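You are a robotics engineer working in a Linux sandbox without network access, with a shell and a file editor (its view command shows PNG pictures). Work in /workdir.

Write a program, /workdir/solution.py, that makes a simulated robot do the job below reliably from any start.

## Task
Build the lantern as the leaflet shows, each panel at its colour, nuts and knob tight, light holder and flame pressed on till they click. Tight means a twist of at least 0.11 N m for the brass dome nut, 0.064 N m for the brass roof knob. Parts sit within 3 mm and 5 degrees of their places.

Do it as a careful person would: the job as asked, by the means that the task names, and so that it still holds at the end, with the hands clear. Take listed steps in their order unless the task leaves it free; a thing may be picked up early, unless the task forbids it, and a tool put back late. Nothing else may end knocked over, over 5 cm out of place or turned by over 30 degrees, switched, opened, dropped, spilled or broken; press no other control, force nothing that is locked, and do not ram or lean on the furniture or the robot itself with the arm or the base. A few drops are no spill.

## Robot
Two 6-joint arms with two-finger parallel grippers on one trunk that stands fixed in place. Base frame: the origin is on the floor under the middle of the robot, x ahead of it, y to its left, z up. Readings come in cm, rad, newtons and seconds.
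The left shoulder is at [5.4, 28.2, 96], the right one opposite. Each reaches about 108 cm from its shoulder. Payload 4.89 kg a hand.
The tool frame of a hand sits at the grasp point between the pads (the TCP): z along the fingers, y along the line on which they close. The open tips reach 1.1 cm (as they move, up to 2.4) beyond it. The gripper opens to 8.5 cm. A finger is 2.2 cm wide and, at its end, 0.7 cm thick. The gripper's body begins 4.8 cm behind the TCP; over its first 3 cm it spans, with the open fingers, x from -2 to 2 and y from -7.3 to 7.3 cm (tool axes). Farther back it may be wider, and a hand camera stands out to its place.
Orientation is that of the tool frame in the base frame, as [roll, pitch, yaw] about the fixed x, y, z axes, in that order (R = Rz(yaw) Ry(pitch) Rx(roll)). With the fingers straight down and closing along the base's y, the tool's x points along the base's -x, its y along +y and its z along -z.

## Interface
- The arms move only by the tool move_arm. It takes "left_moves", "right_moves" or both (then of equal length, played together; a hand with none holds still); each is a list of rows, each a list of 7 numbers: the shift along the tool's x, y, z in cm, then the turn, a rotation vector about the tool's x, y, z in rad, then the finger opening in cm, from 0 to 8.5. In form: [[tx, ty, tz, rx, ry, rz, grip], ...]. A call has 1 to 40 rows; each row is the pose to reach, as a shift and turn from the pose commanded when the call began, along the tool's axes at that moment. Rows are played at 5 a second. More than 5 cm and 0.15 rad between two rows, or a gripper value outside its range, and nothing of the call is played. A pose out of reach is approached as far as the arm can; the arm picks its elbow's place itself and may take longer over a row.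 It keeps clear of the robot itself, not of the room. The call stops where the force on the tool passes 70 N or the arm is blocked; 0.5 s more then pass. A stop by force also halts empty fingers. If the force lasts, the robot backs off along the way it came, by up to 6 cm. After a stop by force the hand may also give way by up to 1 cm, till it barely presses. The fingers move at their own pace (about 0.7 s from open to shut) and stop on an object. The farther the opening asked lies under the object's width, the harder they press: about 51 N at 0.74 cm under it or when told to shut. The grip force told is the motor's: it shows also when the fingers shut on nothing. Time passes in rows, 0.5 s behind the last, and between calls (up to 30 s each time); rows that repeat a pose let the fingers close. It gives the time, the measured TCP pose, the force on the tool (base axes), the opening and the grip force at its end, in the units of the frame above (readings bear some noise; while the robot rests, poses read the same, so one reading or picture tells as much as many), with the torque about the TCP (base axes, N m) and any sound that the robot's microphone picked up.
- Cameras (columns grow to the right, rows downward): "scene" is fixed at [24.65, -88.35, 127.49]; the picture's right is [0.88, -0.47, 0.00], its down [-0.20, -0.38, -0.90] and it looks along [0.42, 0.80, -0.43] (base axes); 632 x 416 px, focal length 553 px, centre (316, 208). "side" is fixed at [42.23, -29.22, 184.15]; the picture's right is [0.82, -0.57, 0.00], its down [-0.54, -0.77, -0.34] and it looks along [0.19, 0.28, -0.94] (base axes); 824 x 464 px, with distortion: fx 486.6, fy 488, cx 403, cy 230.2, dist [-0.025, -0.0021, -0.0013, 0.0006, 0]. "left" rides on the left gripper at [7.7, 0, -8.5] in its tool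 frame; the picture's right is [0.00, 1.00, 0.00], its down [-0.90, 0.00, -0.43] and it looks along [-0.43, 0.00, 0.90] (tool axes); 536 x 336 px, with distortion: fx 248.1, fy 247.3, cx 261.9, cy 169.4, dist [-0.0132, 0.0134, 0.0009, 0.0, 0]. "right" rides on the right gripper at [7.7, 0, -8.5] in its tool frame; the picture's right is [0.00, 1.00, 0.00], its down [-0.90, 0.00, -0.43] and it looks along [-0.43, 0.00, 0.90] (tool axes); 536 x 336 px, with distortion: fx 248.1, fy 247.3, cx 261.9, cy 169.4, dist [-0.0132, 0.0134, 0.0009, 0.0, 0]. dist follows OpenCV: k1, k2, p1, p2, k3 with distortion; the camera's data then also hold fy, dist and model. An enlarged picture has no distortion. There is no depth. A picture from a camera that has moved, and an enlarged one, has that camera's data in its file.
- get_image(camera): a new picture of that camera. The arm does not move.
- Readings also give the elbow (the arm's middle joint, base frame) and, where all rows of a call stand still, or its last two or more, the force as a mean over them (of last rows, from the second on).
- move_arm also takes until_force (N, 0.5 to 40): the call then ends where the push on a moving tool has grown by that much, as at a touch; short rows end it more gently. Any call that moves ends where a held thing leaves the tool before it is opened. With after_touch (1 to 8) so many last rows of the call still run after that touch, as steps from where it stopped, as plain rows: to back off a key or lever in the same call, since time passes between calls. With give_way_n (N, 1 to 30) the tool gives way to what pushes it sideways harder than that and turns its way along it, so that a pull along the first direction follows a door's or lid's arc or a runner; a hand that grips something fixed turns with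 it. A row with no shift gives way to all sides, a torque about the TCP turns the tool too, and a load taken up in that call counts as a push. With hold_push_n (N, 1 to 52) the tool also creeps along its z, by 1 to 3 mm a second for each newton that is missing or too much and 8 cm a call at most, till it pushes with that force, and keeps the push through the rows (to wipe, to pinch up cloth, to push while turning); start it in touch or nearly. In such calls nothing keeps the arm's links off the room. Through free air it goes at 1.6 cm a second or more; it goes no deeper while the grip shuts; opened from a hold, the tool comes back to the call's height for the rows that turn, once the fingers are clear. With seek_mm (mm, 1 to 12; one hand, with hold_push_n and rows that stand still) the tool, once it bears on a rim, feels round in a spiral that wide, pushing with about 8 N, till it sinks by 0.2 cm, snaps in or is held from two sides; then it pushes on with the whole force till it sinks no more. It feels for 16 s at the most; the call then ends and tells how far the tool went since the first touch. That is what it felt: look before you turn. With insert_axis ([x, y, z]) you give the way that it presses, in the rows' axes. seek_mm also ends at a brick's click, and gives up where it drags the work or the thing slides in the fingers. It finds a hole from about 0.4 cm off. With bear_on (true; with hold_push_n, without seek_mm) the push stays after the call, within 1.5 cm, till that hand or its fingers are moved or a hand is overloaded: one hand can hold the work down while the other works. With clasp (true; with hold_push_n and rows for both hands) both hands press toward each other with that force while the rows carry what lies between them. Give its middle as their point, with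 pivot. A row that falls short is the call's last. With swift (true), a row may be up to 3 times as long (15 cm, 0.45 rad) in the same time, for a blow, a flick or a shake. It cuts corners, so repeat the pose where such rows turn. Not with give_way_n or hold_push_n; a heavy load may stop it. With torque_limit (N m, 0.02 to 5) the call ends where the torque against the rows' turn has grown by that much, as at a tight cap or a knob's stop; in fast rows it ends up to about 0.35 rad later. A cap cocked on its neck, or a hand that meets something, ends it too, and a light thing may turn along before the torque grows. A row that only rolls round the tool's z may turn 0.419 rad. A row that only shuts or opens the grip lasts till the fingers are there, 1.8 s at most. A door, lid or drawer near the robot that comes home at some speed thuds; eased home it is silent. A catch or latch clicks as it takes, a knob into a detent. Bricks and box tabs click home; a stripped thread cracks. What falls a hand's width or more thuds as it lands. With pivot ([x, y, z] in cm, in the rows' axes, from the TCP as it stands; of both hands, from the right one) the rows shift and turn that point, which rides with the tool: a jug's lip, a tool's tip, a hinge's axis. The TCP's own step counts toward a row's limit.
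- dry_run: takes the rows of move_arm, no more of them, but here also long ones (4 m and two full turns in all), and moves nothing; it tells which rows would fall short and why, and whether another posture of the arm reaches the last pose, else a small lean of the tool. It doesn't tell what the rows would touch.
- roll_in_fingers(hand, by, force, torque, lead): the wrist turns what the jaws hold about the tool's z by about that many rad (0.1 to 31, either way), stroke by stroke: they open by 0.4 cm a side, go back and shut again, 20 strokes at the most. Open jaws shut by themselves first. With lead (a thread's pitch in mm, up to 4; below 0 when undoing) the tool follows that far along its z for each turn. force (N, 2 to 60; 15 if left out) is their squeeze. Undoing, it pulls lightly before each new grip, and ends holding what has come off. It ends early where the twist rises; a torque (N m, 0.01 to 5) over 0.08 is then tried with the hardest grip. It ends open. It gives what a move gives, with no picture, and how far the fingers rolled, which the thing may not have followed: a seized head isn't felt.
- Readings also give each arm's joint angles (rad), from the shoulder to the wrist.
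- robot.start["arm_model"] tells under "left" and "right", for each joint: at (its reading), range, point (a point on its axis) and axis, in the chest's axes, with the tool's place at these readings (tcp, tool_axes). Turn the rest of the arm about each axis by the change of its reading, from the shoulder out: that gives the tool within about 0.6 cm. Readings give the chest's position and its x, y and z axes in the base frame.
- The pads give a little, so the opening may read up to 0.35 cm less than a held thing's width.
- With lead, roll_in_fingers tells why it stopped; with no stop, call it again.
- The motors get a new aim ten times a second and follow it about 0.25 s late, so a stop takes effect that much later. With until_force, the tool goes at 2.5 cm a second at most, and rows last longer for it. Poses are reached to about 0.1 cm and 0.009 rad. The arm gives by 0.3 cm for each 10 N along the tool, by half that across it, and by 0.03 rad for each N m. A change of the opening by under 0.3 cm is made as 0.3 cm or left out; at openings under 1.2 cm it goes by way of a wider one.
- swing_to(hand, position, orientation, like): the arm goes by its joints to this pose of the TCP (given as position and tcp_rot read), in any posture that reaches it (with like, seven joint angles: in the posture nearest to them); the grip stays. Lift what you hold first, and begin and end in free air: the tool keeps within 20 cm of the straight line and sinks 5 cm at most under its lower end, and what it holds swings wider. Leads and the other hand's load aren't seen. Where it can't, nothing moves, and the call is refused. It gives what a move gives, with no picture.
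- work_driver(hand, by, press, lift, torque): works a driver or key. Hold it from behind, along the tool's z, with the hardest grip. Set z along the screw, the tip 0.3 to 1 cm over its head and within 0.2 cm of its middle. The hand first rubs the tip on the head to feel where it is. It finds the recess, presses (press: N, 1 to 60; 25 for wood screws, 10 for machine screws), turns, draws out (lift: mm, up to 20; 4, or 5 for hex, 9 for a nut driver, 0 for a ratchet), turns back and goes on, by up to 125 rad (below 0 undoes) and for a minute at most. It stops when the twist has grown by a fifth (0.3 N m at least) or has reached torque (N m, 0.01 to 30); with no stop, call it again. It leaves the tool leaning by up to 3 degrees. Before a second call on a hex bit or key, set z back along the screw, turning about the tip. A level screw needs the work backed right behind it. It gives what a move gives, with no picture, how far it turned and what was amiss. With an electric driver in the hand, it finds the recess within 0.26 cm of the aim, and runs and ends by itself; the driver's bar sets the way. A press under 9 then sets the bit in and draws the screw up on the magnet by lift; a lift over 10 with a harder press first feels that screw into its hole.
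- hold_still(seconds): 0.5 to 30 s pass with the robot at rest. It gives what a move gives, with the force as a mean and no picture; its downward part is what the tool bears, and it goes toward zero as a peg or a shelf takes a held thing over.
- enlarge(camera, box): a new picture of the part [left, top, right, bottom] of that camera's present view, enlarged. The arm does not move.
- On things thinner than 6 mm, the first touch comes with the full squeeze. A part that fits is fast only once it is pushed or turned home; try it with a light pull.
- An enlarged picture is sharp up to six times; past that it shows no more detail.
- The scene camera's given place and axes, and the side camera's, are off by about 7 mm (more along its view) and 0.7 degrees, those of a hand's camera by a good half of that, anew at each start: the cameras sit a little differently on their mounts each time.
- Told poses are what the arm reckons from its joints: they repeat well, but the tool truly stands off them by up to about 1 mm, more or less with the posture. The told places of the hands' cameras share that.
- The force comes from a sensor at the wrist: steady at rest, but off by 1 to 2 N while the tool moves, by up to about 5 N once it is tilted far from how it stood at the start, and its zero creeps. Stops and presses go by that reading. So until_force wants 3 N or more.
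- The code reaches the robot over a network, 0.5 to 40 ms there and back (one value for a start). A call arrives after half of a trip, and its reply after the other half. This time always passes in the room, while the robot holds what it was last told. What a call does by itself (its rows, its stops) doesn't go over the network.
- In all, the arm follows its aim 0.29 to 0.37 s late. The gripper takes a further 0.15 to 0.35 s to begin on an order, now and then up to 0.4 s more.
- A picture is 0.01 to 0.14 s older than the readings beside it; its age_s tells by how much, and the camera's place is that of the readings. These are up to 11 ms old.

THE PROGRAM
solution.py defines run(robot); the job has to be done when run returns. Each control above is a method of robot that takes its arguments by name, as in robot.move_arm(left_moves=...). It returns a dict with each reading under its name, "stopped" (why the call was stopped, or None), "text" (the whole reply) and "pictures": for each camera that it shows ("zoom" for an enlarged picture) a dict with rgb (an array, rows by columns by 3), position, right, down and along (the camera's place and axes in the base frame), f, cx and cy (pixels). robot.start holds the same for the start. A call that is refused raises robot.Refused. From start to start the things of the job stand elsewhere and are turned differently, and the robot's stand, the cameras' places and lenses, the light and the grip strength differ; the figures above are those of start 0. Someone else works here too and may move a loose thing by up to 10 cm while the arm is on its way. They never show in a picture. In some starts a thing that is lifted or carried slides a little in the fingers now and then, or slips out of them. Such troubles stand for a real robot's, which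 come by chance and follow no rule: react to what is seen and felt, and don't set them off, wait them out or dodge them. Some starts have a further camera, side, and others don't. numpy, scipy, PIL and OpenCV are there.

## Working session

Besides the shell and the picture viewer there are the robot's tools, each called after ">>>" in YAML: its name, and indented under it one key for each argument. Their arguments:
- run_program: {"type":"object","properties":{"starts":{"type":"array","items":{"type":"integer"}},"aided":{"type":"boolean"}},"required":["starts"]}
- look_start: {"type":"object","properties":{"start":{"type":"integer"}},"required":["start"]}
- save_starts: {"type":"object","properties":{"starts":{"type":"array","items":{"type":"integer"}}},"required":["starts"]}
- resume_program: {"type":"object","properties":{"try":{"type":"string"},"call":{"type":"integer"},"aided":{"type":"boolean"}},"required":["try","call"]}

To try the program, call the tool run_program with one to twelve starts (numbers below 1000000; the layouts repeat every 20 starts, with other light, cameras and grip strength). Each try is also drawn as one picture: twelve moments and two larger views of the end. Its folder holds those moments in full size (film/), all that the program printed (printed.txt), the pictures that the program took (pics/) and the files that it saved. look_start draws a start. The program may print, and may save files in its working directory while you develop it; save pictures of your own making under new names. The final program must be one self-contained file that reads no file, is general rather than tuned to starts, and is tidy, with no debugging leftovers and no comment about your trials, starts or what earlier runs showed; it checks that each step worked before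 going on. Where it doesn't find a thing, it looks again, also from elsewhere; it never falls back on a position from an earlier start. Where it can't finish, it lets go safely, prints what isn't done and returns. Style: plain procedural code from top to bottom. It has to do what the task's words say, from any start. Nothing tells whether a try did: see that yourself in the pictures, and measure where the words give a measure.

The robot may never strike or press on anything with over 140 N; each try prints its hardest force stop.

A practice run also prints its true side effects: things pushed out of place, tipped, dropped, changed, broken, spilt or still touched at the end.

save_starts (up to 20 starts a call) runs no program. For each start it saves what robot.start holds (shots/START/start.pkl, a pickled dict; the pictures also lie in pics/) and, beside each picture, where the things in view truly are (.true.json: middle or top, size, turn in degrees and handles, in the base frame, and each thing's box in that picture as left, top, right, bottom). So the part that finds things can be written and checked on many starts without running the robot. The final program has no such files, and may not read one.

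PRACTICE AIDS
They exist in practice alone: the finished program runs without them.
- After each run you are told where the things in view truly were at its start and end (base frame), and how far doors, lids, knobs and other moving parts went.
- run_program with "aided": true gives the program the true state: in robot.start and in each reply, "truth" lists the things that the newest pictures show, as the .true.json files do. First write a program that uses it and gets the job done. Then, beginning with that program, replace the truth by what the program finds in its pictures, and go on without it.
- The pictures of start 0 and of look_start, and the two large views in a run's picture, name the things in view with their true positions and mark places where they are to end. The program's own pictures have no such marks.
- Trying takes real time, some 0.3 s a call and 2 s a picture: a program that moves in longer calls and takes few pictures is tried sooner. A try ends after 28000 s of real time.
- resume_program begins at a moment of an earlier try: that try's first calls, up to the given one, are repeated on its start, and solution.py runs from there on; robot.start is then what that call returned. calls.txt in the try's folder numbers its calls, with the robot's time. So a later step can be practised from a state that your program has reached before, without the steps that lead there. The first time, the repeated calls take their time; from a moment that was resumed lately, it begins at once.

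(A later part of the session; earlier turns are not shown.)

```bash
cd /workdir && cat src/parts.py src/detect.py; cat dev/wrap.py
```

```text
# ---------------------------------------------------------------- the parts
# A model is a list of (surface, convex pieces, pieces that hide them); z runs up from the part's foot.

TABLE, TRAY = 74.0, 74.6                                    # about where things stand
GROUND = (TABLE + TRAY) / 2
BASE_FLOOR, ROD_TOP, POST_HEIGHT, PANEL_HEIGHT, STRIP_HEIGHT = 1.8, 15.7, 12.0, 11.9, 0.9
POST_TOP = BASE_FLOOR + POST_HEIGHT
FRAME_TOP = POST_TOP + 1.0
ROOF_FOOT = FRAME_TOP - 0.74
CORNERS = [vec(5, 5, 0), vec(5, -5, 0), vec(-5, 5, 0), vec(-5, -5, 0)]
SIDES = {'blue': 0.0, 'pink': QUARTER, 'yellow': np.pi, 'green': -QUARTER}      # where each colour's tab faces
RODS = [lathe([(0.3, BASE_FLOOR), (0.3, ROD_TOP)], c, 8) for c in CORNERS]


def turned(piece, a):
    return piece @ rz(a).T


RIM = [turned(box((6.2, 7.0), 7.0, (0.4, 2.25)), a) for a in SIDES.values()]


def standing(turns=1, span=2 * np.pi):
    return [frame(R=rz(a)) for a in np.arange(turns) * span / turns]


def part_models():
    tab = np.r_[box((6.22, 7.03), 2.0, (2.25, 2.25)), box((7.03, 7.03), 2.0, (1.5, 1.5))]
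    top = (POST_HEIGHT, POST_HEIGHT)
    notches = [box((0.5, 1.3), 0.3, top), box(0.3, (-1.3, -0.5), top)]
    models = {
        'base': [('wood', [box(7, 7, (0.4, 2.22))], RODS)] + [(c, [turned(tab, a)], RODS) for c, a in SIDES.items()],
        'holder': [('brass', [lathe([(2.26, 1.3)])], []), ('hole', [lathe([(0.47, 0.3)], sides=16)], [])],
        'light': [('white', [lathe([(1.9, 0), (1.9, 2.3), (1.82, 2.38)])], [])],
        'flame': [('orange', [lathe([(0.62, 0), (0.62, 0.85), (0.65, 1.25), (0.4, 2.0), (0.05, 2.6)], sides=16)], [])],
        'rod': [('steel', [lathe([(0.26, -1.2), (0.26, -0.06), (0.205, 0)], sides=24)], [lathe([(0.4, -1.5), (0.4, -1.0)], sides=8)])],
        'post': [('wood', [box(1.1, 1.1, (0, POST_HEIGHT))], notches),
                 ('hole', [lathe([(0.32, POST_HEIGHT)], sides=16), box((0.59, 1.1), 0.21, top),
                           box(0.21, (-1.1, -0.59), top)], [box((1, 1.3), 0.4, top), box(0.4, (-1.3, -1), top)])],
        'top': [('wood', [box(7, 7, (0, 1))], [])],
        'frame': [('wood', [turned(box((3.19, 7), (-7, 3.19), (0, 1)), a) for a in SIDES.values()], []),
                  ('hole', [lathe([(0.35, 1)], c, 16) for c in CORNERS], [])],
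        'nut': [('brass', [lathe([(0.876, 0), (0.876, 1.15), (0.75, 1.52), (0.4, 1.72), (0.05, 1.8)], sides=24)], [])],
        'roof': [('black', [np.r_[box(3.69, 3.69, (0.74, 0.98)), box(1.18, 1.18, (2.75, 2.75))],
                            box(1.18, 1.18, (2.75, 3.96))], [])],
        'knob': [('brass', [lathe([(0.76, 0), (0.76, 1.06)], sides=24),
                            lathe([(0.7, 1.15), (1.1, 1.5), (1.1, 2.4), (0.9, 2.7), (0.55, 2.85)], sides=24)], [])]}
    models.update({colour: [(colour, [box(0.15, 4.3, (STRIP_HEIGHT, PANEL_HEIGHT))], [])] for colour in SIDES})
    return models


MODELS = part_models()
UNSEEN = {'holder': [lathe([(2.25, 0), (2.25, 1.38)])], 'roof': [box(3.1, 3.1, (0, 0.74)), lathe([(0.28, 3.96), (0.28, 4.85)], sides=8)],
          'light': [lathe([(0.25, 2.38), (0.25, 3.05)], sides=8)],
          **dict.fromkeys(SIDES, [box(0.15, 4.3, (0, STRIP_HEIGHT))])}      # pieces whose outline is of no use


def pieces_of(kind):
    return [piece for _, pieces, _ in MODELS[kind] for piece in pieces] + UNSEEN.get(kind, [])


def corners_of(kind):
    return np.concatenate(pieces_of(kind))


def middle(kind, T):
    points = corners_of(kind)
    return apply(T, (points.min(0) + points.max(0)) / 2)


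def size_of(kind):
    return norm(np.ptp(corners_of(kind), axis=0)) / 2


def lowest(kind, T):
    return apply(T, corners_of(kind))[:, 2].min()


def turned_over(kind, T):
    """The pose, end for end, in which a post or panel shows the same outline as at T."""
    z = MODELS[kind][0][1][0][:, 2]
    return T @ frame((z.min() + z.max()) * UP, np.diag([1.0, -1.0, -1.0]))


def lying(kind, tilts=(0.0,), turns=16, span=2 * np.pi, spin=0.0):
    """Poses of a part on its side, its head raised by each of the tilts."""
    tipped = [rot([0, QUARTER - tilt, 0]) @ rot([spin, 0, 0]) for tilt in tilts]
    return [T @ frame(-(corners_of(kind) @ R.T)[:, 2].min() * UP, R) for R in tipped for T in standing(turns, span)]


# How parts are laid out, how else they may lie after a fall, and how they may lean on something.
STANDING = {'base': standing(36), 'top': standing(12, QUARTER), 'frame': standing(12, QUARTER), 'post': standing(6, QUARTER),
            'roof': standing(9, QUARTER), **{kind: standing() for kind in ('holder', 'light', 'flame', 'nut', 'knob')},
            **{colour: [frame(R=rz(QUARTER)) @ T for T in standing(24, np.pi)] for colour in SIDES}}
LYING = {'flame': lying('flame', [-0.1]), 'nut': lying('nut', turns=12), 'knob': lying('knob', [0.19])}
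FALLEN = {'light': lying('light', (0, -1.22), 12), 'post': lying('post', [0], 20, np.pi), 'roof': lying('roof', [-0.75], 24),
          **{colour: lying(colour, [0], 20, np.pi) for colour in SIDES}}
PROPPED = {'post': lying('post', (0.25, 0.5, 0.8, 1.1, 1.35), 32),
           **{colour: [T for spin in (0, QUARTER) for T in lying(colour, (0.3, 0.6, 0.9, 1.25), 30, spin=spin)] for colour in SIDES}}
GRAIN = {'base': 0.35, 'top': 0.3, 'frame': 0.25, 'roof': 0.3, 'holder': 0.2, 'light': 0.2, 'post': 0.2, 'nut': 0.12,
         'knob': 0.12, 'flame': 0.12, **dict.fromkeys(SIDES, 0.3)}      # the detail at which each part is searched for


# ---------------------------------------------------------------- finding parts in a picture

def paint(shape, polygons):
    mask = np.zeros(shape, np.uint8)
    for uv in polygons:
        cv2.fillConvexPoly(mask, np.round(uv[hull(uv)] * 8).astype(np.int32), 1, shift=3)
    return mask


def seen(view, points):
    """Pixels of these points, and which of them are in the picture and not behind a finger."""
    if 'open' not in view:
        view['open'] = 1 - paint(view['rgb'].shape[:2], [to_pixels(view, piece) for piece in view['fingers']])
        view['open'][[0, -1]] = view['open'][:, [0, -1]] = 0
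    uv = project(view, points)
    return uv, sample(view['open'], np.clip(uv, -9, 9999))


def ground(centre, half, grain, z):
    """A level grid of points; columns run along x and rows along y."""
    n = int(half / grain)
    x, y = np.meshgrid(*[c + grain * np.arange(-n, n + 1) for c in centre[:2]])
    return np.dstack([x, y, np.full_like(x, z)])


def table_grey(views):
    """The tints of the bare table, which is the lighter of the common greys in front of the robot."""
    values = []
    for view in views:
        uv, valid = seen(view, ground((72, view['told'][1, 3]), 16, 0.5, TABLE))
        values.append(sample(tints(view), uv)[valid > 0])
    values = np.concatenate(values)
    tint = np.zeros(2)
    for spread in (0.2, 0.1, 0.06):
        greys = values[np.linalg.norm(values[:, 1:] - tint, axis=1) < spread]
        tint = np.median(greys[:, 1:], 0)
    return np.float32([np.percentile(greys[:, 0], 75), *tint])


def silhouette_scores(view, kind, poses, half):
    """How well the part's silhouette in each of these poses suits the view, for shifts of up to half."""
    grain, lens, centre = GRAIN[kind], eye(view)[:3, 3], middle(kind, poses[0])
    z, n = centre[2], int(half / grain)
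    nothing = np.zeros((len(poses), 2 * n + 1, 2 * n + 1), np.float32)

    def flat(piece, T):
        ray = apply(T, piece) - lens
        return (lens[:2] + ray[:, :2] * (z - lens[2]) / np.minimum(ray[:, 2:], -1.0) - centre[:2]) / grain

    extent = np.concatenate([flat(corners_of(kind), T) for T in poses])
    if np.abs(extent).max() > 150:
        return nothing
    low = np.floor(extent.min(0)) - 6
    width, height = (np.ceil(extent.max(0)) + 7 - low).astype(int)
    x, y = np.meshgrid(centre[0] + grain * (low[0] + np.arange(-n, width + n)), centre[1] + grain * (low[1] + np.arange(-n, height + n)))
    uv, valid = seen(view, np.dstack([x, y, np.full_like(x, z)]))
    valid = valid.astype(np.float32)
    layers = []
    for surface, pieces, _ in MODELS[kind]:
        if surface != 'hole':
            value, suits = (sample(image, uv) for image in likeness(view, surface))
            layers.append((pieces, [valid, valid * value, valid * value ** 2, valid * suits]))
    if layers[0][1][3].sum() * grain ** 2 < 0.15 * size_of(kind) ** 2:
        return nothing

    def means(planes, mask):
        count, *sums = (cv2.matchTemplate(plane, mask.astype(np.float32), cv2.TM_CCORR) for plane in planes)
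        return count / max(mask.sum(), 1), *(total / np.maximum(count, 1) for total in sums)

    def score(T, pieces, planes):
        body = paint((height, width), [flat(piece, T) - low for piece in pieces])
        ring = cv2.dilate(body, cv2.getStructuringElement(cv2.MORPH_ELLIPSE, (9, 9))) - body
        (in_view, a, a2, suits), (ring_in_view, b, b2) = means(planes, body), means(planes[:3], ring)
        scatter = np.sqrt(np.maximum(2 * (a2 + b2) - (a + b) ** 2, 0) + 0.3 ** 2)
        return (a - b) / scatter * ramp(suits, 0.1, 0.7) * ramp(np.minimum(in_view, ring_in_view), 0.3, 0.85)

    return np.array([np.mean([score(T, *layer) for layer in layers], 0) for T in poses], np.float32)


def match(views, kind, rests, p, half):
    """Tries the part in each of these rests, with its middle within half of over p. Returns the best (score, pose) pairs."""
    poses = [frame(p - middle(kind, T) * (1, 1, 0)) @ T for T in rests]
    scores = np.mean([silhouette_scores(view, kind, poses, half) for view in views], 0)
    best, which, n = scores.max(0), scores.argmax(0), len(scores[0]) // 2
    peaks = np.argwhere((best == cv2.dilate(best, np.ones((7, 7), np.uint8))) & (best > 0.25))
    found = [(float(best[i, j]), frame(GRAIN[kind] * vec(j - n, i - n, 0)) @ poses[which[i, j]]) for i, j in peaks]
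    return sorted(found, key=lambda f: -f[0])


def detect(view, kind, rests, centre, radius):
    """Where, within radius of centre and on its level, the view seems to show this part; the likeliest first."""
    cell = 8.0 if GRAIN[kind] < 0.25 else 12.0
    cells = ground(centre, radius + cell / 2, cell, centre[2])
    found = [f for c in cells[seen(view, cells)[1] > 0] for f in match([view], kind, rests, c, cell / 2 + 0.5)]
    kept = []
    for score, T in sorted(found, key=lambda f: -f[0]):
        if all(norm(middle(kind, T) - middle(kind, other)) > 10 * GRAIN[kind] for _, other in kept):
            kept.append((score, T))
    return kept


def measure(kind, guess, views, spread, reaches=(0.4, 0.25, 0.15, 0.08, 0.05)):
    """Refines a part's pose; spread gives the expected shifts and turns about its middle. Returns (share, pose)."""
    pivot = frame(middle(kind, guess))
    rest = inv(pivot) @ guess
    model = [(surface, pieces, covers + S['built'] * (kind == 'base')) for surface, pieces, covers in MODELS[kind]]
    x, share = fit(model, lambda x, view: inv(eye(view)) @ shifted(pivot, x) @ rest, spread, views, reaches)
    return share, shifted(pivot, x) @ rest


def by_notches(T, views):
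    """A post's pose, turned by quarters so that its grooves are where its top shows notches."""
    patch, notch = box(0.1, 0.08, (POST_HEIGHT, POST_HEIGHT)), np.zeros(4)
    for view in views:
        spots = np.array([turned(patch + (1.05 if k % 2 else 0.85, 0, 0), k * QUARTER / 2) for k in range(8)])
        shade = sample(tints(view), project(view, apply(T, spots))).mean(1)
        notch += np.minimum(0.5, np.linalg.norm(shade[::2] - np.median(shade[1::2], 0), axis=1))
    return T @ frame(R=rz(QUARTER * np.argmax(notch + np.roll(notch, 1))))


def by_strip(colour, T, views):
    """A fallen panel's pose, turned end for end if need be, so that its black strip is at the foot."""
    def evidence(P):
        shades = []
        for view in views:
            facing = unit(eye(view)[:3, 3] - P[:3, 3]) @ P[:3, 0]
            uv, valid = seen(view, apply(P, [[(np.copysign(0.15, facing), y, STRIP_HEIGHT / 2) for y in np.arange(-3.5, 4)]]))
            shades += list(sample(tints(view) - S['grey', view['camera']], uv)[(valid > 0) & (abs(facing) > 0.15), 0])
        return 0.15 * P[2, 2] - (np.median(shades) if shades else -0.6)

    return max(T, turned_over(colour, T), key=evidence)


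def agreement(kind, T, views):
    """How well the part's silhouette at T is filled with its colour, and free of it around."""
    return float(np.mean([max(0.0, silhouette_scores(view, kind, [T], GRAIN[kind] * 1.1).max()) for view in views]))


def room(view, centre, half, own=None):
    """A function that gives, for points near centre, the distance to anything in the view that is not bare top."""
    grain = half / 80
    grid = ground(centre, half, grain, centre[2])
    uv, valid = seen(view, grid)
    light, u, v = cv2.split(sample(tints(view) - S['grey', view['camera']], uv))
    taken = (np.hypot(u, v) > 0.17) | (light > 0.3) | (valid == 0)
    if own is not None:
        mine = paint(view['open'].shape, [project(view, apply(own[1], piece)) for piece in pieces_of(own[0])])
        taken &= cv2.dilate(sample(mine, uv), np.ones((5, 5), np.uint8)) == 0
    taken = cv2.morphologyEx(taken.astype(np.uint8), cv2.MORPH_OPEN, np.ones((2, 2), np.uint8))
    taken |= paint(taken.shape, [(piece - grid[0, 0])[:, :2] / grain for piece in S['things'].values()])      # some are too grey to show
    distance = cv2.distanceTransform(1 - taken, cv2.DIST_L2, 5) - cv2.distanceTransform(taken, cv2.DIST_L2, 5)
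    return lambda points: grain * sample(distance, (points[None, :, :2] - grid[0, 0, :2]) / grain)[0]


# ==== dev instrumentation
import pickle, traceback, time, re, base64, zlib
import sys
LAST=[]; LOG=[]; CALLS=[0]; KEEP=[]
np.set_printoptions(suppress=True,linewidth=220,precision=2)
def L(*a): LOG.append('%4d %6.1f '%(CALLS[0],S.get('now',{}).get('time',0))+' '.join(str(x) for x in a))
class TimeUp(BaseException): pass
CAP=[4200]
class Spy:
    def __init__(s,r): s.r=r; s.start=r.start; s.Refused=r.Refused; s.truth={}
    def __getattr__(s,n):
        f=getattr(s.r,n)
        def g(**k):
            if S['now']['time']>CAP[0]: raise TimeUp()
            CALLS[0]+=1; rep=f(**k)
            if 'truth' in rep: s.last=rep['truth']
            if n not in('enlarge',):
                opt={a:b for a,b in k.items() if not a.endswith('_moves')}
                h='left' if 'left_moves' in k or k.get('hand')=='left' else 'right'
                if 'time' in rep: S['now']=rep
                extra=[l for l in rep['text'].split('\n') if not re.match(r'(left|right)(_| joints allow)|time|chest|camera|picture',l) and l.strip()]
                if opt or extra or rep.get('stopped'):
                    L('  ',n[:4],h[0],opt,np.array(rep.get(h+'_position',0)),'F',np.array(rep.get(h+'_force',0)).round(1),'w',rep.get(h+'_gripper_width'),'|',re.sub(r' \(\w+ hand\): the force on the tool changed.*?tool got',' TOUCH',' '.join(extra))[:400])
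            return rep
        return g
def _overlay(view,model,T):
    im=np.ascontiguousarray(view['rgb'].clip(0,255).astype('u1'))
    hands=[apply(inv(T),c) for c in view.get('fingers',[])]
    for name,pieces,covers in model:
        P,N=outline(view,pieces,covers+hands,T,7)
        for u in to_pixels(view,apply(T,P)): cv2.circle(im,(int(round(u[0]*16)),int(round(u[1]*16))),12,(0,255,255),-1,cv2.LINE_AA,4)
    return im
_fit=fit; NF=[0]
def fit(model,place,spread,views,*a,**k):
    x,share=_fit(model,place,spread,views,*a,**k); NF[0]+=1
    kind=next((n for n,m in MODELS.items() if m[0][1] is model[0][1]),'x')
    LAST[:]=['#%d %s n%d sh %.2f'%(NF[0],kind,len(views),share)]
    if sys._getframe(1).f_code.co_name=='refit': return x,share
    if sys._getframe(1).f_code.co_name not in('measure',): L('  fit',LAST[0],np.round(x,2).tolist())
    cv2.imwrite('f%03d_%s.jpg'%(NF[0],kind),np.hstack([_overlay(v,model,place(x,v))[:330] for v in views[-3:]])[:,:,::-1])
    return x,share
def _pose(T): return '%s yaw %.1f tilt %.1f'%(T[:3,3],np.degrees(bearing(T[:3,0])),np.degrees(np.arccos(np.clip(T[2,2],-1,1))))
def _near(kind,T):
    l=[t for t in getattr(S['robot'],'last',[]) if isinstance(t,dict) and {'light':'tea light'}.get(kind,kind) in t['name']] if 'last' in S['robot'].__dict__ else []
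    if not l: return ''
    m=middle(kind,T); t=min(l,key=lambda t:norm(vec(*t['centre'])-m))
    return 'TRUE %s z%s y%s t%s'%(t['centre'][:2],t['foot_top_z'][0],t['yaw'],t.get('tilt',''))
_measure=measure
def measure(kind,*a,**k):
    share,T=_measure(kind,*a,**k); L('  meas',LAST[0],_pose(T),_near(kind,T)); return share,T
_agree=agreement
def agreement(*a):
    r=_agree(*a); LOG[-1]+=' ag %.2f'%r; return r
_detect=detect
def detect(view,kind,*a,**k):
    r=_detect(view,kind,*a,**k)
    if r and sys._getframe(2).f_code.co_name!='survey': L('  detect',kind,'z%.1f'%a[1][2],' '.join('%.2f(%.0f,%.0f)%s'%(s,*middle(kind,T)[:2],'t%d'%np.degrees(np.arccos(np.clip(T[2,2],-1,1))) if T[2,2]<.99 else '') for s,T in r[:5]))
    return r
def _traced(n):
    f=globals()[n]
    def g(*a,**k):
        L(n,*[x for x in a if isinstance(x,(str,int))])
        try: r=f(*a,**k)
        except Trouble as e: L('!!',n,e); raise
        if isinstance(r,np.ndarray) and r.shape==(4,4): L('  ->',n,_pose(r))
        elif isinstance(r,(bool,np.bool_,float)): L('  ->',n,round(float(r),2))
        return r
    globals()[n]=g
for _n in list(globals()):
    if _n.startswith('put_') or _n in('calibrate','take','set_down','square_posts','press','free_place','find_lantern','hand_over','draw_near','hover','enter','seat','screw_on','locate','is_there','seems_unmoved','back_off','get_bearings','straddle','bring'): _traced(_n)
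_check=check_hold
def check_hold(hand,*a):
    kind,H=S['held',hand]; n=NF[0]; keep={}
    global look
    l0=look
    def l1(*a,**k): keep['v']=l0(*a,**k); return keep['v']
    look=l1
    try: return _check(hand,*a)
    except Trouble as e: L('!! check_hold',e); raise
    finally:
        look=l0
        if S['held',hand] and 'v' in keep:
            N=S['held',hand][1]; v=keep['v']; T=inv(eye(v))@v['tool']@N
            sh=_fit(MODELS[kind],lambda x,view:T,[1e-4],[v],(.05,))[1]
            L('  hold #%d'%NF[0],hand[0],kind,'fits',NF[0]-n,'sh %.2f'%sh,'d',apply(N@inv(H),(0,0,1.2))-(0,0,1.2),'rot',rotvec((N@inv(H))[:3,:3]))
            cv2.imwrite('f%03d_hold.jpg'%NF[0],_overlay(v,MODELS[kind],T)[:,:,::-1])
_choose=choose_grip
def choose_grip(kind,*a):
    r=_choose(kind,*a); G=r[2]; L('  grip',r[0],G[:3,3],'z',G[:3,2],'x',G[:3,0],'w',r[3],r[4]); return r
_meeting=meeting
def meeting(*a):
    r=_meeting(*a); G=r[0]@r[1]; L('  meeting',G[:3,3],'takes',G[:3,2],'gives',(r[0]@inv(S['held',a[0]][1]))[:3,2],'tips',apply(r[1],(0,0,2.36)),'views',len(r[2])); return r
_examine=examine
def examine(kind,*a):
    r=_examine(kind,*a); L('  examined',kind,'q %.2f'%r[0],_pose(r[1])); return r
_play=play; RES=[]
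def play(hand,poses,**o):
    a=S['aim',hand]; r=_play(hand,poses,**o); n=tcp(hand)
    RES.append('%4d %s n%-2d move %s err mm %s rot mrad %s F %s w %.2f %.0fN %s'%(CALLS[0],hand[0],len(poses),poses[-1][:3,3]-a[:3,3],10*(n[:3,3]-poses[-1][:3,3]),(1000*rotvec(n[:3,:3]@poses[-1][:3,:3].T)).round(),force(hand).round(1),opening(hand),S['now'][hand+'_gripper_force'],o or ''))
    return r
import random
INJECT={'p':{},'due':{},'rnd':random.Random(0),'n':{}}
_close=close_on
def close_on(hand,kind,*a):
    _close(hand,kind,*a); r=INJECT['rnd']; k='panel' if kind in SIDES else kind
    INJECT['due'][hand]=None
    if r.random()<INJECT['p'].get(k,0) and S['attempt']==0:
        INJECT['due'][hand]=r.uniform(.8,3.) if r.random()<.3 else r.uniform(3,75); L('  will drop',kind,'after %.0f'%INJECT['due'][hand])
_move=Spy.__getattr__
def _getattr(s,n):
    g=_move(s,n)
    if n!='move_arm': return g
    def m(**k):
        h='left' if 'left_moves' in k else 'right'; rows=k[h+'_moves']; due=INJECT['due'].get(h)
        if due is None or not S['held',h] or rows[-1][6]>opening(h)+.2: return g(**k)
        way=np.cumsum(np.linalg.norm(np.diff(np.r_[np.zeros((1,3)),np.array(rows)[:,:3]],axis=0),axis=1))
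        if way[-1]<due or S['width',h]>8 or sys._getframe(2).f_code.co_name=='x':
            INJECT['due'][h]=max(.1,due-way[-1]); return g(**k)
        i=int(np.argmax(way>=due)); INJECT['due'][h]=None
        rep=g(**{**k,h+'_moves':rows[:i+1]})
        if rep['stopped']: return rep
        g(**{h+'_moves':[[0.]*6+[float(min(8.5,opening(h)+1.0))]]*5}); rep=dict(g(**{h+'_moves':[[0.]*6+[rows[-1][6]]]*3}))
        L('  !! INJECTED drop of',S['held',h][0],'at',np.array(rep[h+'_position'])); rep['stopped']='(%s hand): the held thing left the tool'%h; return rep
    return m
Spy.__getattr__=_getattr
def checkpoint(name):
    L('CHECKPOINT',name)
    pickle.dump({k:v for k,v in S.items() if k not in('robot','now')}|{'calls':CALLS[0]},open('ck_%s.pkl'%name,'wb'))
def restore(robot,blob):
    S.clear(); S.update(pickle.loads(zlib.decompress(base64.b64decode(blob)))); CALLS[0]=S.pop('calls'); S['robot']=robot; S['now']=robot.start
def run(robot):
    t0=time.time()
    try: main(Spy(robot))
    except TimeUp: L('!! TIME UP'); print('TIME UP')
    except Exception as e:
        L(traceback.format_exc()); print('FAILED',traceback.format_exc()[-200:])
    print('calls',CALLS[0],'cpu %.0f'%time.process_time(),'real %.0f'%(time.time()-t0))
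    open('res.txt','w').write('\n'.join(RES)+'\n')
    open('log.txt','w').write('\n'.join(LOG)+'\n')
```

```bash
cd /workdir && cat src/motion.py; python3 lg.py 019_start20 880 1135 | cut -c1-190 | head -120
```

```text
# ---------------------------------------------------------------- the arms

OTHER = {'left': 'right', 'right': 'left'}
ARM_SPAN, WRIST_SIDE, WRIST_OFFSET, HAND_LENGTH, ROLL_LIMIT = 81.7, 13.4, 10.0, 24.2, 2.97


def note(reply):
    S['now'] = reply
    S['clicked'] = S['clicked'] or 'snap' in reply['text']
    return reply


def tcp(hand):
    now = S['now']
    return frame(now[hand + '_position'], Rotation.from_euler('xyz', now[hand + '_tcp_rot']).as_matrix())


def opening(hand):
    return S['now'][hand + '_gripper_width']


def force(hand):
    return vec(*S['now'][hand + '_force'])


def tip_reach(width):
    """How far the fingertips stand beyond the TCP at this opening."""
    return float(np.interp(width, (0, 1.5, 3, 4, 5, 6, 7, 8.5), (2.36, 2.40, 2.31, 2.22, 2.08, 1.87, 1.6, 1.06)))


def finger_shapes(width):
    """Convex pieces, in tool axes, that cover both fingers."""
    tip, y = tip_reach(width), width / 2
    pad = box(1.15, (y, y + 0.9), (tip - 3.9, tip + 0.05))
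    link = np.r_[box(1.8, (y, y + 3.0), (tip - 4.5, tip - 3.6)), box(1.9, (0.5, 7.0), (-8, -7))]
    return [piece * (1, side, 1) for piece in (pad, link) for side in (1, -1)]


def posture(hand, T):
    """For a tool pose: the reach that the arm has left, its heading, the wrist's roll, and where its lowest joints are."""
    side = 1 if hand == 'right' else -1
    wrist = T[:3, 3] - HAND_LENGTH * T[:3, 2] - S['shoulder', hand]
    heading = bearing(wrist) - side * np.arcsin(min(1.0, WRIST_SIDE / norm(wrist[:2])))
    across = level(heading + QUARTER)
    axis = np.cross(T[:3, 2], across)
    joint = wrist - WRIST_OFFSET * unit(axis)
    slack = ARM_SPAN - np.hypot(joint @ level(heading), joint[2]) if norm(axis) > 0.35 else -10.0
    roll = np.arctan2(-axis @ T[:3, 1], -axis @ T[:3, 0])
    return slack, heading, roll, S['shoulder', hand] + [joint, joint - side * WRIST_SIDE * across]


def reachable(hand, *poses, spare=0.3):
    return all(slack > spare and abs(roll) < ROLL_LIMIT for slack, _, roll, _ in (posture(hand, T) for T in poses))


def swing_and_yaw(T):
    axis = np.cross(-UP, T[:3, 2])
    swing = axis * np.arctan2(norm(axis), -T[2, 2]) / max(norm(axis), 1e-9)
    return swing, bearing(-rot(-swing) @ T[:3, 0])


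def between(hand, A, B, step, turn):
    """Poses along the straight way from A to B; the wrist rolls the way round that its joint allows."""
    (swing_a, yaw_a), (swing_b, yaw_b) = swing_and_yaw(A), swing_and_yaw(B)
    allowed = sum(posture(hand, B)[1:3]) - sum(posture(hand, A)[1:3])
    spin = allowed + wrap(yaw_b - yaw_a - allowed)
    n = int(np.ceil(max(1.0, norm(B[:3, 3] - A[:3, 3]) / step, (abs(spin) + norm(swing_b - swing_a)) / turn)))
    return [frame(A[:3, 3] + t * (B[:3, 3] - A[:3, 3]),
                  rot(swing_a + t * (swing_b - swing_a)) @ down((0, 0, 0), yaw_a + t * spin)[:3, :3])
            for t in np.arange(1, n + 1) / n]


def play(hand, poses, **options):
    """One move_arm call through these poses. Keeps track of the pose that is commanded afterwards."""
    start = S['aim', hand]
    steps = [inv(start) @ T for T in poses]
    rows = [[float(x) for x in (*D[:3, 3], *rotvec(D[:3, :3]), S['grip', hand])] for D in steps]
    reply = note(S['robot'].move_arm(**{hand + '_moves': rows}, **options))
    now, aim = tcp(hand), poses[-1]
    way = aim[:3, 3] - start[:3, 3]
    if reply['stopped'] and norm(way) > 1e-3:
        aim = frame(start[:3, 3] + unit(way) * ((now[:3, 3] - start[:3, 3]) @ unit(way)), aim[:3, :3])
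    if norm(now[:3, 3] - aim[:3, 3]) > (0.15 if norm(force(hand)) < 2.5 and not options else 0.6):
        aim = frame(now[:3, 3], aim[:3, :3])
    S['aim', hand] = now if norm(rotvec(now[:3, :3].T @ aim[:3, :3])) > 0.04 else aim
    if 'left the tool' in (reply['stopped'] or ''):
        S['aim', hand] = now
        loser = OTHER[hand] if OTHER[hand] + ' hand' in reply['stopped'] else hand
        if S['held', loser]:
            raise Trouble('the %s slipped out of the fingers' % part_with(loser))
        return play(hand, poses[int(np.argmin([norm((T - now)[:3, 3]) for T in poses])):], **options)     # it was only touched
    return reply


def part_with(hand):
    """Notes that the load has left the hand, and where. Returns its name."""
    kind, H = S['held', hand]
    S['held', hand], S['last'] = None, tcp(hand) @ H
    return kind


def go(hand, *targets, grip=None, step=4.0):
    """Moves through free air, by straight lines, from target to target."""
    if grip is not None:
        S['grip', hand] = grip
    poses = [S['aim', hand]]
    for T in targets:
        poses += between(hand, poses[-1], T, min(step, 2.5) if S['held', hand] else step, 0.14) + [T]
    poses = poses[1:]
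    while poses:
        turned = [norm(rotvec(S['aim', hand][:3, :3].T @ T[:3, :3])) > 2.9 for T in poses[:40]]
        n = turned.index(True) if any(turned) else len(turned)
        reply = play(hand, poses[:n])
        if reply['stopped']:
            raise Trouble('the %s hand was stopped on its way: %s' % (hand, reply['stopped']))
        poses = poses[n:]
    if norm(tcp(hand)[:3, 3] - targets[-1][:3, 3]) > 0.5:
        play(hand, between(hand, S['aim', hand], targets[-1], 2.0, 0.14)[:39] + [targets[-1]])
    if norm(tcp(hand)[:3, 3] - targets[-1][:3, 3]) > 1.5:
        raise Trouble('the %s hand did not get where it was sent' % hand)


def begin(robot):
    S.clear()
    S.update(robot=robot, built=[], done=[], things={}, last=None, failed=[], attempt=0, clicked=False)
    start = note(robot.start)
    for hand in OTHER:
        S['aim', hand], S['grip', hand], S['held', hand] = tcp(hand), 8.5, None
        S['shoulder', hand] = vec(*start['chest position']) + start['arm_model'][hand]['point'][0]
        S['lens', hand] = as_view(hand, start['pictures'][hand])
        S['mount', hand] = inv(tcp(hand)) @ S['lens', hand]['told']
        S['fix', hand] = np.eye(4)
 883 1594.2 meas #279 nut n2 sh 0.41 [62.72 -38.31 74.8] yaw -0.5 tilt 0.8 TRUE [62.7, -38.3] z74.6 y-92.0 t0 ag 0.81
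 883 1594.2 meas #280 nut n2 sh 0.34 [63.06 -37.48 75.7] yaw 74.1 tilt 101.7 TRUE [62.7, -38.3] z74.6 y-92.0 t0 ag 0.76
 883 1594.2 meas #281 nut n2 sh 0.61 [62.9 -38.31 74.84] yaw -5.8 tilt 11.1 TRUE [62.7, -38.3] z74.6 y-92.0 t0 ag 0.83
 883 1594.2 meas #282 knob n2 sh 0.14 [62.57 -38.59 73.61] yaw -0.4 tilt 0.5 ag 0.46
 883 1594.2 meas #283 knob n2 sh 0.21 [61.62 -39.62 74.18] yaw 48.7 tilt 77.9 ag 0.35
 883 1594.2 meas #284 knob n2 sh 0.12 [63.16 -38.18 74.1] yaw 1.0 tilt 12.5 ag 0.45
 883 1594.2 examined nut q 1.44 [62.9 -38.31 74.84] yaw -5.8 tilt 11.1
 883 1594.2 take nut
 883 1594.2 grip right [62.38 -38.34 77.48] z [0.19 0.01 -0.98] x [-0.92 0.35 -0.18] w 1.75 3.15
 887 1598.8 meas #285 nut n1 sh 0.70 [62.73 -38.24 74.9] yaw -5.8 tilt 11.0 TRUE [62.7, -38.3] z74.6 y-92.0 t0
 887 1598.8 meas #286 nut n4 sh 0.52 [62.91 -38.3 74.73] yaw -6.0 tilt 11.0 TRUE [62.7, -38.3] z74.6 y-92.0 t0
 889 1601.8 move r {u3.0} [62.38 -38.35 77.38] F [1.1 -0.2 0.2] w 3.16 | 
 891 1605.4 move r {u4.0} [62.39 -38.31 80.32] F [1.3 -0.1 -0.5] w 1.71 | 
 892 1605.4 hold #290 r nut fits 4 sh 0.53 d [-0. 0.01 -0.02] rot [0. 0. 0.]
 893 1607.5 move r {} [62.44 -38.25 96.39] F [1. 0.1 -0.7] w 0.0 | heard: thud s8 (right hand): the held thing left the tool; the commanded pose is now the measured one
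 893 1607.5 !! hover the nut slipped out of the fingers
 893 1607.5 !! screw_on the nut slipped out of the fingers
 893 1607.5 !! put_nut the nut slipped out of the fingers
 893 1607.5 back_off
 903 1622.2 meas #291 top n2 sh 0.80 [74.25 -12.19 87.81] yaw -3.7 tilt 0.2 TRUE [74.2, -12.1] z87.8 y-4.0 t0
 903 1622.2 -> find_lantern 0.28
 903 1622.2 put_nut
 908 1629.5 meas #292 rod n2 sh 0.75 [68.96 -16.78 89.75] yaw -3.7 tilt 0.0 
 908 1629.5 screw_on nut
 908 1629.5 -> is_there 0.0
 908 1629.5 locate nut
 910 1632.3 detect nut z74.3 0.81(66,-46) 0.76(61,-22)t90 0.76(72,-49)t90 0.63(68,-43)t90 0.46(72,-50)t90
 914 1639.2 meas #293 nut n2 sh 0.37 [65.56 -46.07 74.48] yaw 2.6 tilt 0.6 TRUE [65.6, -46.1] z74.2 y-13.0 t90 ag 0.85
 914 1639.2 meas #294 nut n2 sh 0.59 [65.36 -47.01 75.48] yaw 31.8 tilt 86.0 TRUE [65.6, -46.1] z74.2 y-13.0 t90 ag 0.85
 914 1639.2 meas #295 nut n2 sh 0.46 [65.52 -46.2 74.46] yaw 7.4 tilt 7.5 TRUE [65.6, -46.1] z74.2 y-13.0 t90 ag 0.82
 914 1639.2 meas #296 knob n2 sh 0.18 [65.34 -46.28 73.35] yaw -0.9 tilt 0.4 ag 0.62
 914 1639.2 meas #297 knob n2 sh 0.19 [64.69 -47.89 75.17] yaw 52.0 tilt 80.9 ag 0.39
 914 1639.2 meas #298 knob n2 sh 0.16 [65.3 -46.24 73.1] yaw -0.3 tilt 2.7 ag 0.63
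 914 1639.2 examined nut q 1.43 [65.36 -47.01 75.48] yaw 31.8 tilt 86.0
 914 1639.2 take nut
 914 1639.2 grip right [65.71 -45.48 77.28] z [-0.04 -0.19 -0.98] x [0.22 0.95 -0.2] w 1.75 3.15
 917 1645.0 meas #299 nut n1 sh 0.79 [65.37 -46.96 75.53] yaw 77.0 tilt 86.0 TRUE [65.6, -46.1] z74.2 y-13.0 t90
 917 1645.0 meas #300 nut n4 sh 0.68 [65.36 -47. 75.48] yaw 77.1 tilt 85.9 TRUE [65.6, -46.1] z74.2 y-13.0 t90
 918 1647.0 move r {u3.0} [65.69 -45.47 77.29] F [0.2 0.2 0.5] w 3.11 | 
 920 1650.8 move r {u4.0} [65.66 -45.5 80.25] F [0.1 -0.7 -0.8] w 1.79 | 
 920 1650.8 set_down right
 921 1650.8 hold #304 r nut fits 4 sh 0.65 d [0.02 0.02 0.12] rot [-0. -0. -0.]
 921 1650.8 free_place right
 924 1656.8 -> free_place [60.4 -58.34 74.81] yaw 144.0 tilt 14.1
 924 1656.8 bring right 0
 927 1661.9 hold #308 r nut fits 4 sh 0.61 d [0.01 0.01 -0.] rot [-0. 0. 0.]
 930 1665.1 hold #312 r nut fits 4 sh 0.61 d [-0.01 0. 0.01] rot [-0. -0. -0.]
 931 1666.2 -> bring [61.48 -59.16 76.9] yaw 144.0 tilt 119.8
 932 1669.8 move r {u3.0} [61.46 -59.2 76.33] F [2.7 0.4 -3.3] w 1.79 | s16 TOUCH
 934 1672.4 locate nut
 937 1677.0 detect nut z74.3 0.73(60,-58) 0.72(72,-48) 0.71(68,-43)t90 0.60(72,-49)t90
 941 1684.5 meas #313 nut n2 sh 0.40 [60.31 -58.42 74.22] yaw -1.1 tilt 1.2 TRUE [60.4, -58.4] z74.0 y18.0 t0 ag 0.81
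 941 1684.5 meas #314 nut n2 sh 0.38 [59.54 -58.9 74.91] yaw 18.8 tilt 77.6 TRUE [60.4, -58.4] z74.0 y18.0 t0 ag 0.76
 941 1684.5 meas #315 nut n2 sh 0.58 [60.37 -58.28 74.21] yaw -3.0 tilt 10.3 TRUE [60.4, -58.4] z74.0 y18.0 t0 ag 0.82
 941 1684.5 meas #316 knob n2 sh 0.05 [59.99 -58.85 73.75] yaw -0.4 tilt 0.1 ag 0.42
 941 1684.5 meas #317 knob n2 sh 0.17 [59.28 -59.81 73.72] yaw 36.5 tilt 80.8 ag 0.35
 941 1684.5 meas #318 knob n2 sh 0.04 [60.83 -58.37 74.17] yaw 4.5 tilt 2.4 ag 0.30
 941 1684.5 examined nut q 1.40 [60.37 -58.28 74.21] yaw -3.0 tilt 10.3
 941 1684.5 take nut
 941 1684.5 grip right [60.24 -58.75 76.85] z [0.05 0.17 -0.98] x [-0.67 0.73 0.1] w 1.75 3.15
 945 1689.9 meas #319 nut n1 sh 0.54 [60.38 -58.23 74.21] yaw -3.0 tilt 10.3 TRUE [60.4, -58.4] z74.0 y18.0 t0
 945 1689.9 meas #320 nut n4 sh 0.47 [60.4 -58.26 74.16] yaw -3.1 tilt 10.3 TRUE [60.4, -58.4] z74.0 y18.0 t0
 947 1694.2 move r {u3.0} [60.34 -58.7 76.74] F [1.4 0.1 0.3] w 3.11 | s14 TOUCH
 950 1698.8 move r {u4.0} [60.3 -58.67 79.79] F [2. 0.4 -0.6] w 1.71 | 
 951 1698.8 hold #324 r nut fits 4 sh 0.53 d [-0. -0.01 0.03] rot [-0. 0. 0.]
 955 1706.5 meas #325 top n1 sh 0.59 [74.32 -12.2 87.79] yaw -3.8 tilt 0.1 TRUE [74.2, -12.1] z87.8 y-4.0 t0
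 955 1706.5 -> seems_unmoved 1.0
 955 1706.5 bring right
 957 1707.5 hold #329 r nut fits 4 sh 0.44 d [0. -0. 0.01] rot [-0. 0. 0.]
 960 1709.6 hold #333 r nut fits 4 sh 0.47 d [0. 0.01 0.] rot [-0. 0. 0.]
 961 1710.6 -> bring [68.99 -16.78 92.91] yaw -165.0 tilt 180.0
 962 1713.0 move r {u4.0} [68.96 -16.75 92.89] F [1.3 -0.3 -0.2] w 1.71 | 
 962 1713.0 -> hover [68.99 -16.78 92.91] yaw -165.0 tilt 180.0
 963 1715.1 move r {u3.0} [68.94 -16.86 92.18] F [0.7 -2.5 -0.9] w 1.71 | s8 TOUCH
 964 1765.3 roll r {'hand': 'right', 'by': 13, 'force': 15, 'torque': 0.16, 'lead': 0.8} [68.7 -16.69 92.08] F [0.6 -0.2 -0.1] w 2.6 | fingers rolled: 13.003 strokes: 6
 965 1766.1 move r {u3.0} [68.7 -16.68 91.98] F [0.8 0.1 -0.2] w 2.6 | 
 967 1817.9 roll r {'hand': 'right', 'by': 13, 'force': 15, 'torque': 0.16, 'lead': 0.8} [68.51 -16.6 91.86] F [1.1 0.2 -0.2] w 2.6 | fingers rolled: 13.003 strokes: 6
 968 1818.7 move r {u3.0} [68.51 -16.6 91.86] F [1.4 0.6 -0.7] w 2.6 | 
 974 1880.2 roll r {'hand': 'right', 'by': 13, 'force': 15, 'torque': 0.16, 'lead': 0.8} [68.38 -16.56 91.54] F [1. -0.4 -0.2] w 2.6 | fingers rolled: 11.729 strokes: 7 stopped: the twist at
 980 1890.2 meas #334 nut n2 sh 0.15 [68.7 -16.98 88.89] yaw -3.7 tilt 0.0 TRUE [68.4, -16.5] z88.8 y75.0 t0
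 980 1890.2 -> is_there 0.0
 980 1890.2 !! screw_on the nut does not go tight
 980 1890.2 !! put_nut the nut does not go tight
 980 1890.2 back_off
 989 1902.2 meas #335 top n2 sh 0.79 [73.82 -12.09 87.82] yaw -5.7 tilt 0.2 TRUE [73.8, -12.1] z87.8 y-6.0 t0
 989 1902.2 -> find_lantern 0.65
 989 1902.2 put_nut
 994 1909.5 meas #336 rod n2 sh 0.41 [68.35 -16.52 89.8] yaw -5.7 tilt 0.0 
 994 1909.5 screw_on nut
 999 1916.5 meas #337 nut n2 sh 0.77 [68.39 -16.52 88.93] yaw -5.8 tilt 0.1 TRUE [68.4, -16.5] z88.8 y75.0 t0
 999 1916.5 -> is_there 1.0
1001 1921.7 move r {u4.0} [68.32 -16.52 91.8] F [0.9 -0.5 0.2] w 2.91 | 
1002 1933.3 roll r {'hand': 'right', 'by': 13, 'force': 15, 'torque': 0.16, 'lead': 0.8} [68.33 -16.52 91.8] F [1.4 -0.6 -0.3] w 2.6 | fingers rolled: 0.017 strokes: 2 stopped: the twist at 
1008 1943.2 meas #338 nut n2 sh 0.77 [68.4 -16.52 88.91] yaw -5.8 tilt 0.0 TRUE [68.4, -16.5] z88.8 y69.0 t0
1008 1943.2 -> is_there 1.0
1008 1943.2 CHECKPOINT nut1
1008 1943.2 put_nut
1013 1950.8 meas #339 rod n2 sh 0.72 [78.4 -17.46 89.75] yaw -5.7 tilt 0.0 
1013 1950.8 screw_on nut
1013 1950.8 -> is_there 0.0
1013 1950.8 locate nut
1015 1953.6 detect nut z74.3 0.76(72,-49)t90 0.76(61,-22) 0.74(68,-43) 0.54(68,-11)
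1019 1960.9 meas #340 nut n2 sh 0.20 [71.76 -48.17 75.22] yaw 0.5 tilt 0.5 TRUE [67.7, -43.1] z74.6 y-150.0 t0 ag 0.66
1019 1960.9 meas #341 nut n2 sh 0.47 [72.52 -48.11 75.7] yaw -172.3 tilt 69.9 TRUE [67.7, -43.1] z74.6 y-150.0 t0 ag 0.71
1019 1960.9 meas #342 nut n2 sh 0.46 [71.53 -48.2 75.32] yaw -1.9 tilt 31.3 TRUE [67.7, -43.1] z74.6 y-150.0 t0 ag 0.71
1019 1960.9 meas #343 knob n2 sh 0.36 [71.93 -48.37 73.64] yaw 1.3 tilt 0.5 ag 0.65
1019 1960.9 meas #344 knob n2 sh 0.69 [72.32 -50.11 75.4] yaw 134.1 tilt 77.7 ag 0.85
1019 1960.9 meas #345 knob n2 sh 0.32 [72.2 -48.32 73.62] yaw -0.3 tilt 7.1 ag 0.67
1019 1960.9 examined nut q 0.00 [72.32 -50.11 75.4] yaw 134.1 tilt 77.7
1023 1967.7 meas #346 nut n2 sh 0.44 [67.68 -43.14 74.73] yaw -0.0 tilt 1.3 TRUE [67.7, -43.1] z74.6 y-150.0 t0 ag 0.82
1023 1967.7 meas #347 nut n2 sh 0.36 [67.25 -43.92 75.4] yaw 80.1 tilt 85.8 TRUE [67.7, -43.1] z74.6 y-150.0 t0 ag 0.78
1023 1967.7 meas #348 nut n2 sh 0.65 [67.85 -43.1 74.77] yaw -1.1 tilt 12.0 TRUE [67.7, -43.1] z74.6 y-150.0 t0 ag 0.84
1023 1967.7 meas #349 knob n2 sh 0.12 [67.64 -43.19 72.85] yaw 0.6 tilt 0.1 ag 0.52
1023 1967.7 meas #350 knob n2 sh 0.20 [66.59 -44.45 74.11] yaw 42.0 tilt 76.8 ag 0.35
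1023 1967.7 meas #351 knob n2 sh 0.10 [67.79 -43.07 74.26] yaw 1.9 tilt 11.0 ag 0.40
1023 1967.7 examined nut q 1.49 [67.85 -43.1 74.77] yaw -1.1 tilt 12.0
1023 1967.7 take nut
1023 1967.7 grip right [67.33 -43.3 77.4] z [0.19 0.07 -0.98] x [-0.95 0.28 -0.17] w 1.75 3.15
1027 1972.2 meas #352 nut n1 sh 0.58 [67.78 -43.02 74.83] yaw -1.1 tilt 11.9 TRUE [67.7, -43.1] z74.6 y-150.0 t0
1027 1972.2 meas #353 nut n4 sh 0.46 [67.86 -43.05 74.75] yaw -1.2 tilt 11.9 TRUE [67.7, -43.1] z74.6 y-150.0 t0
```

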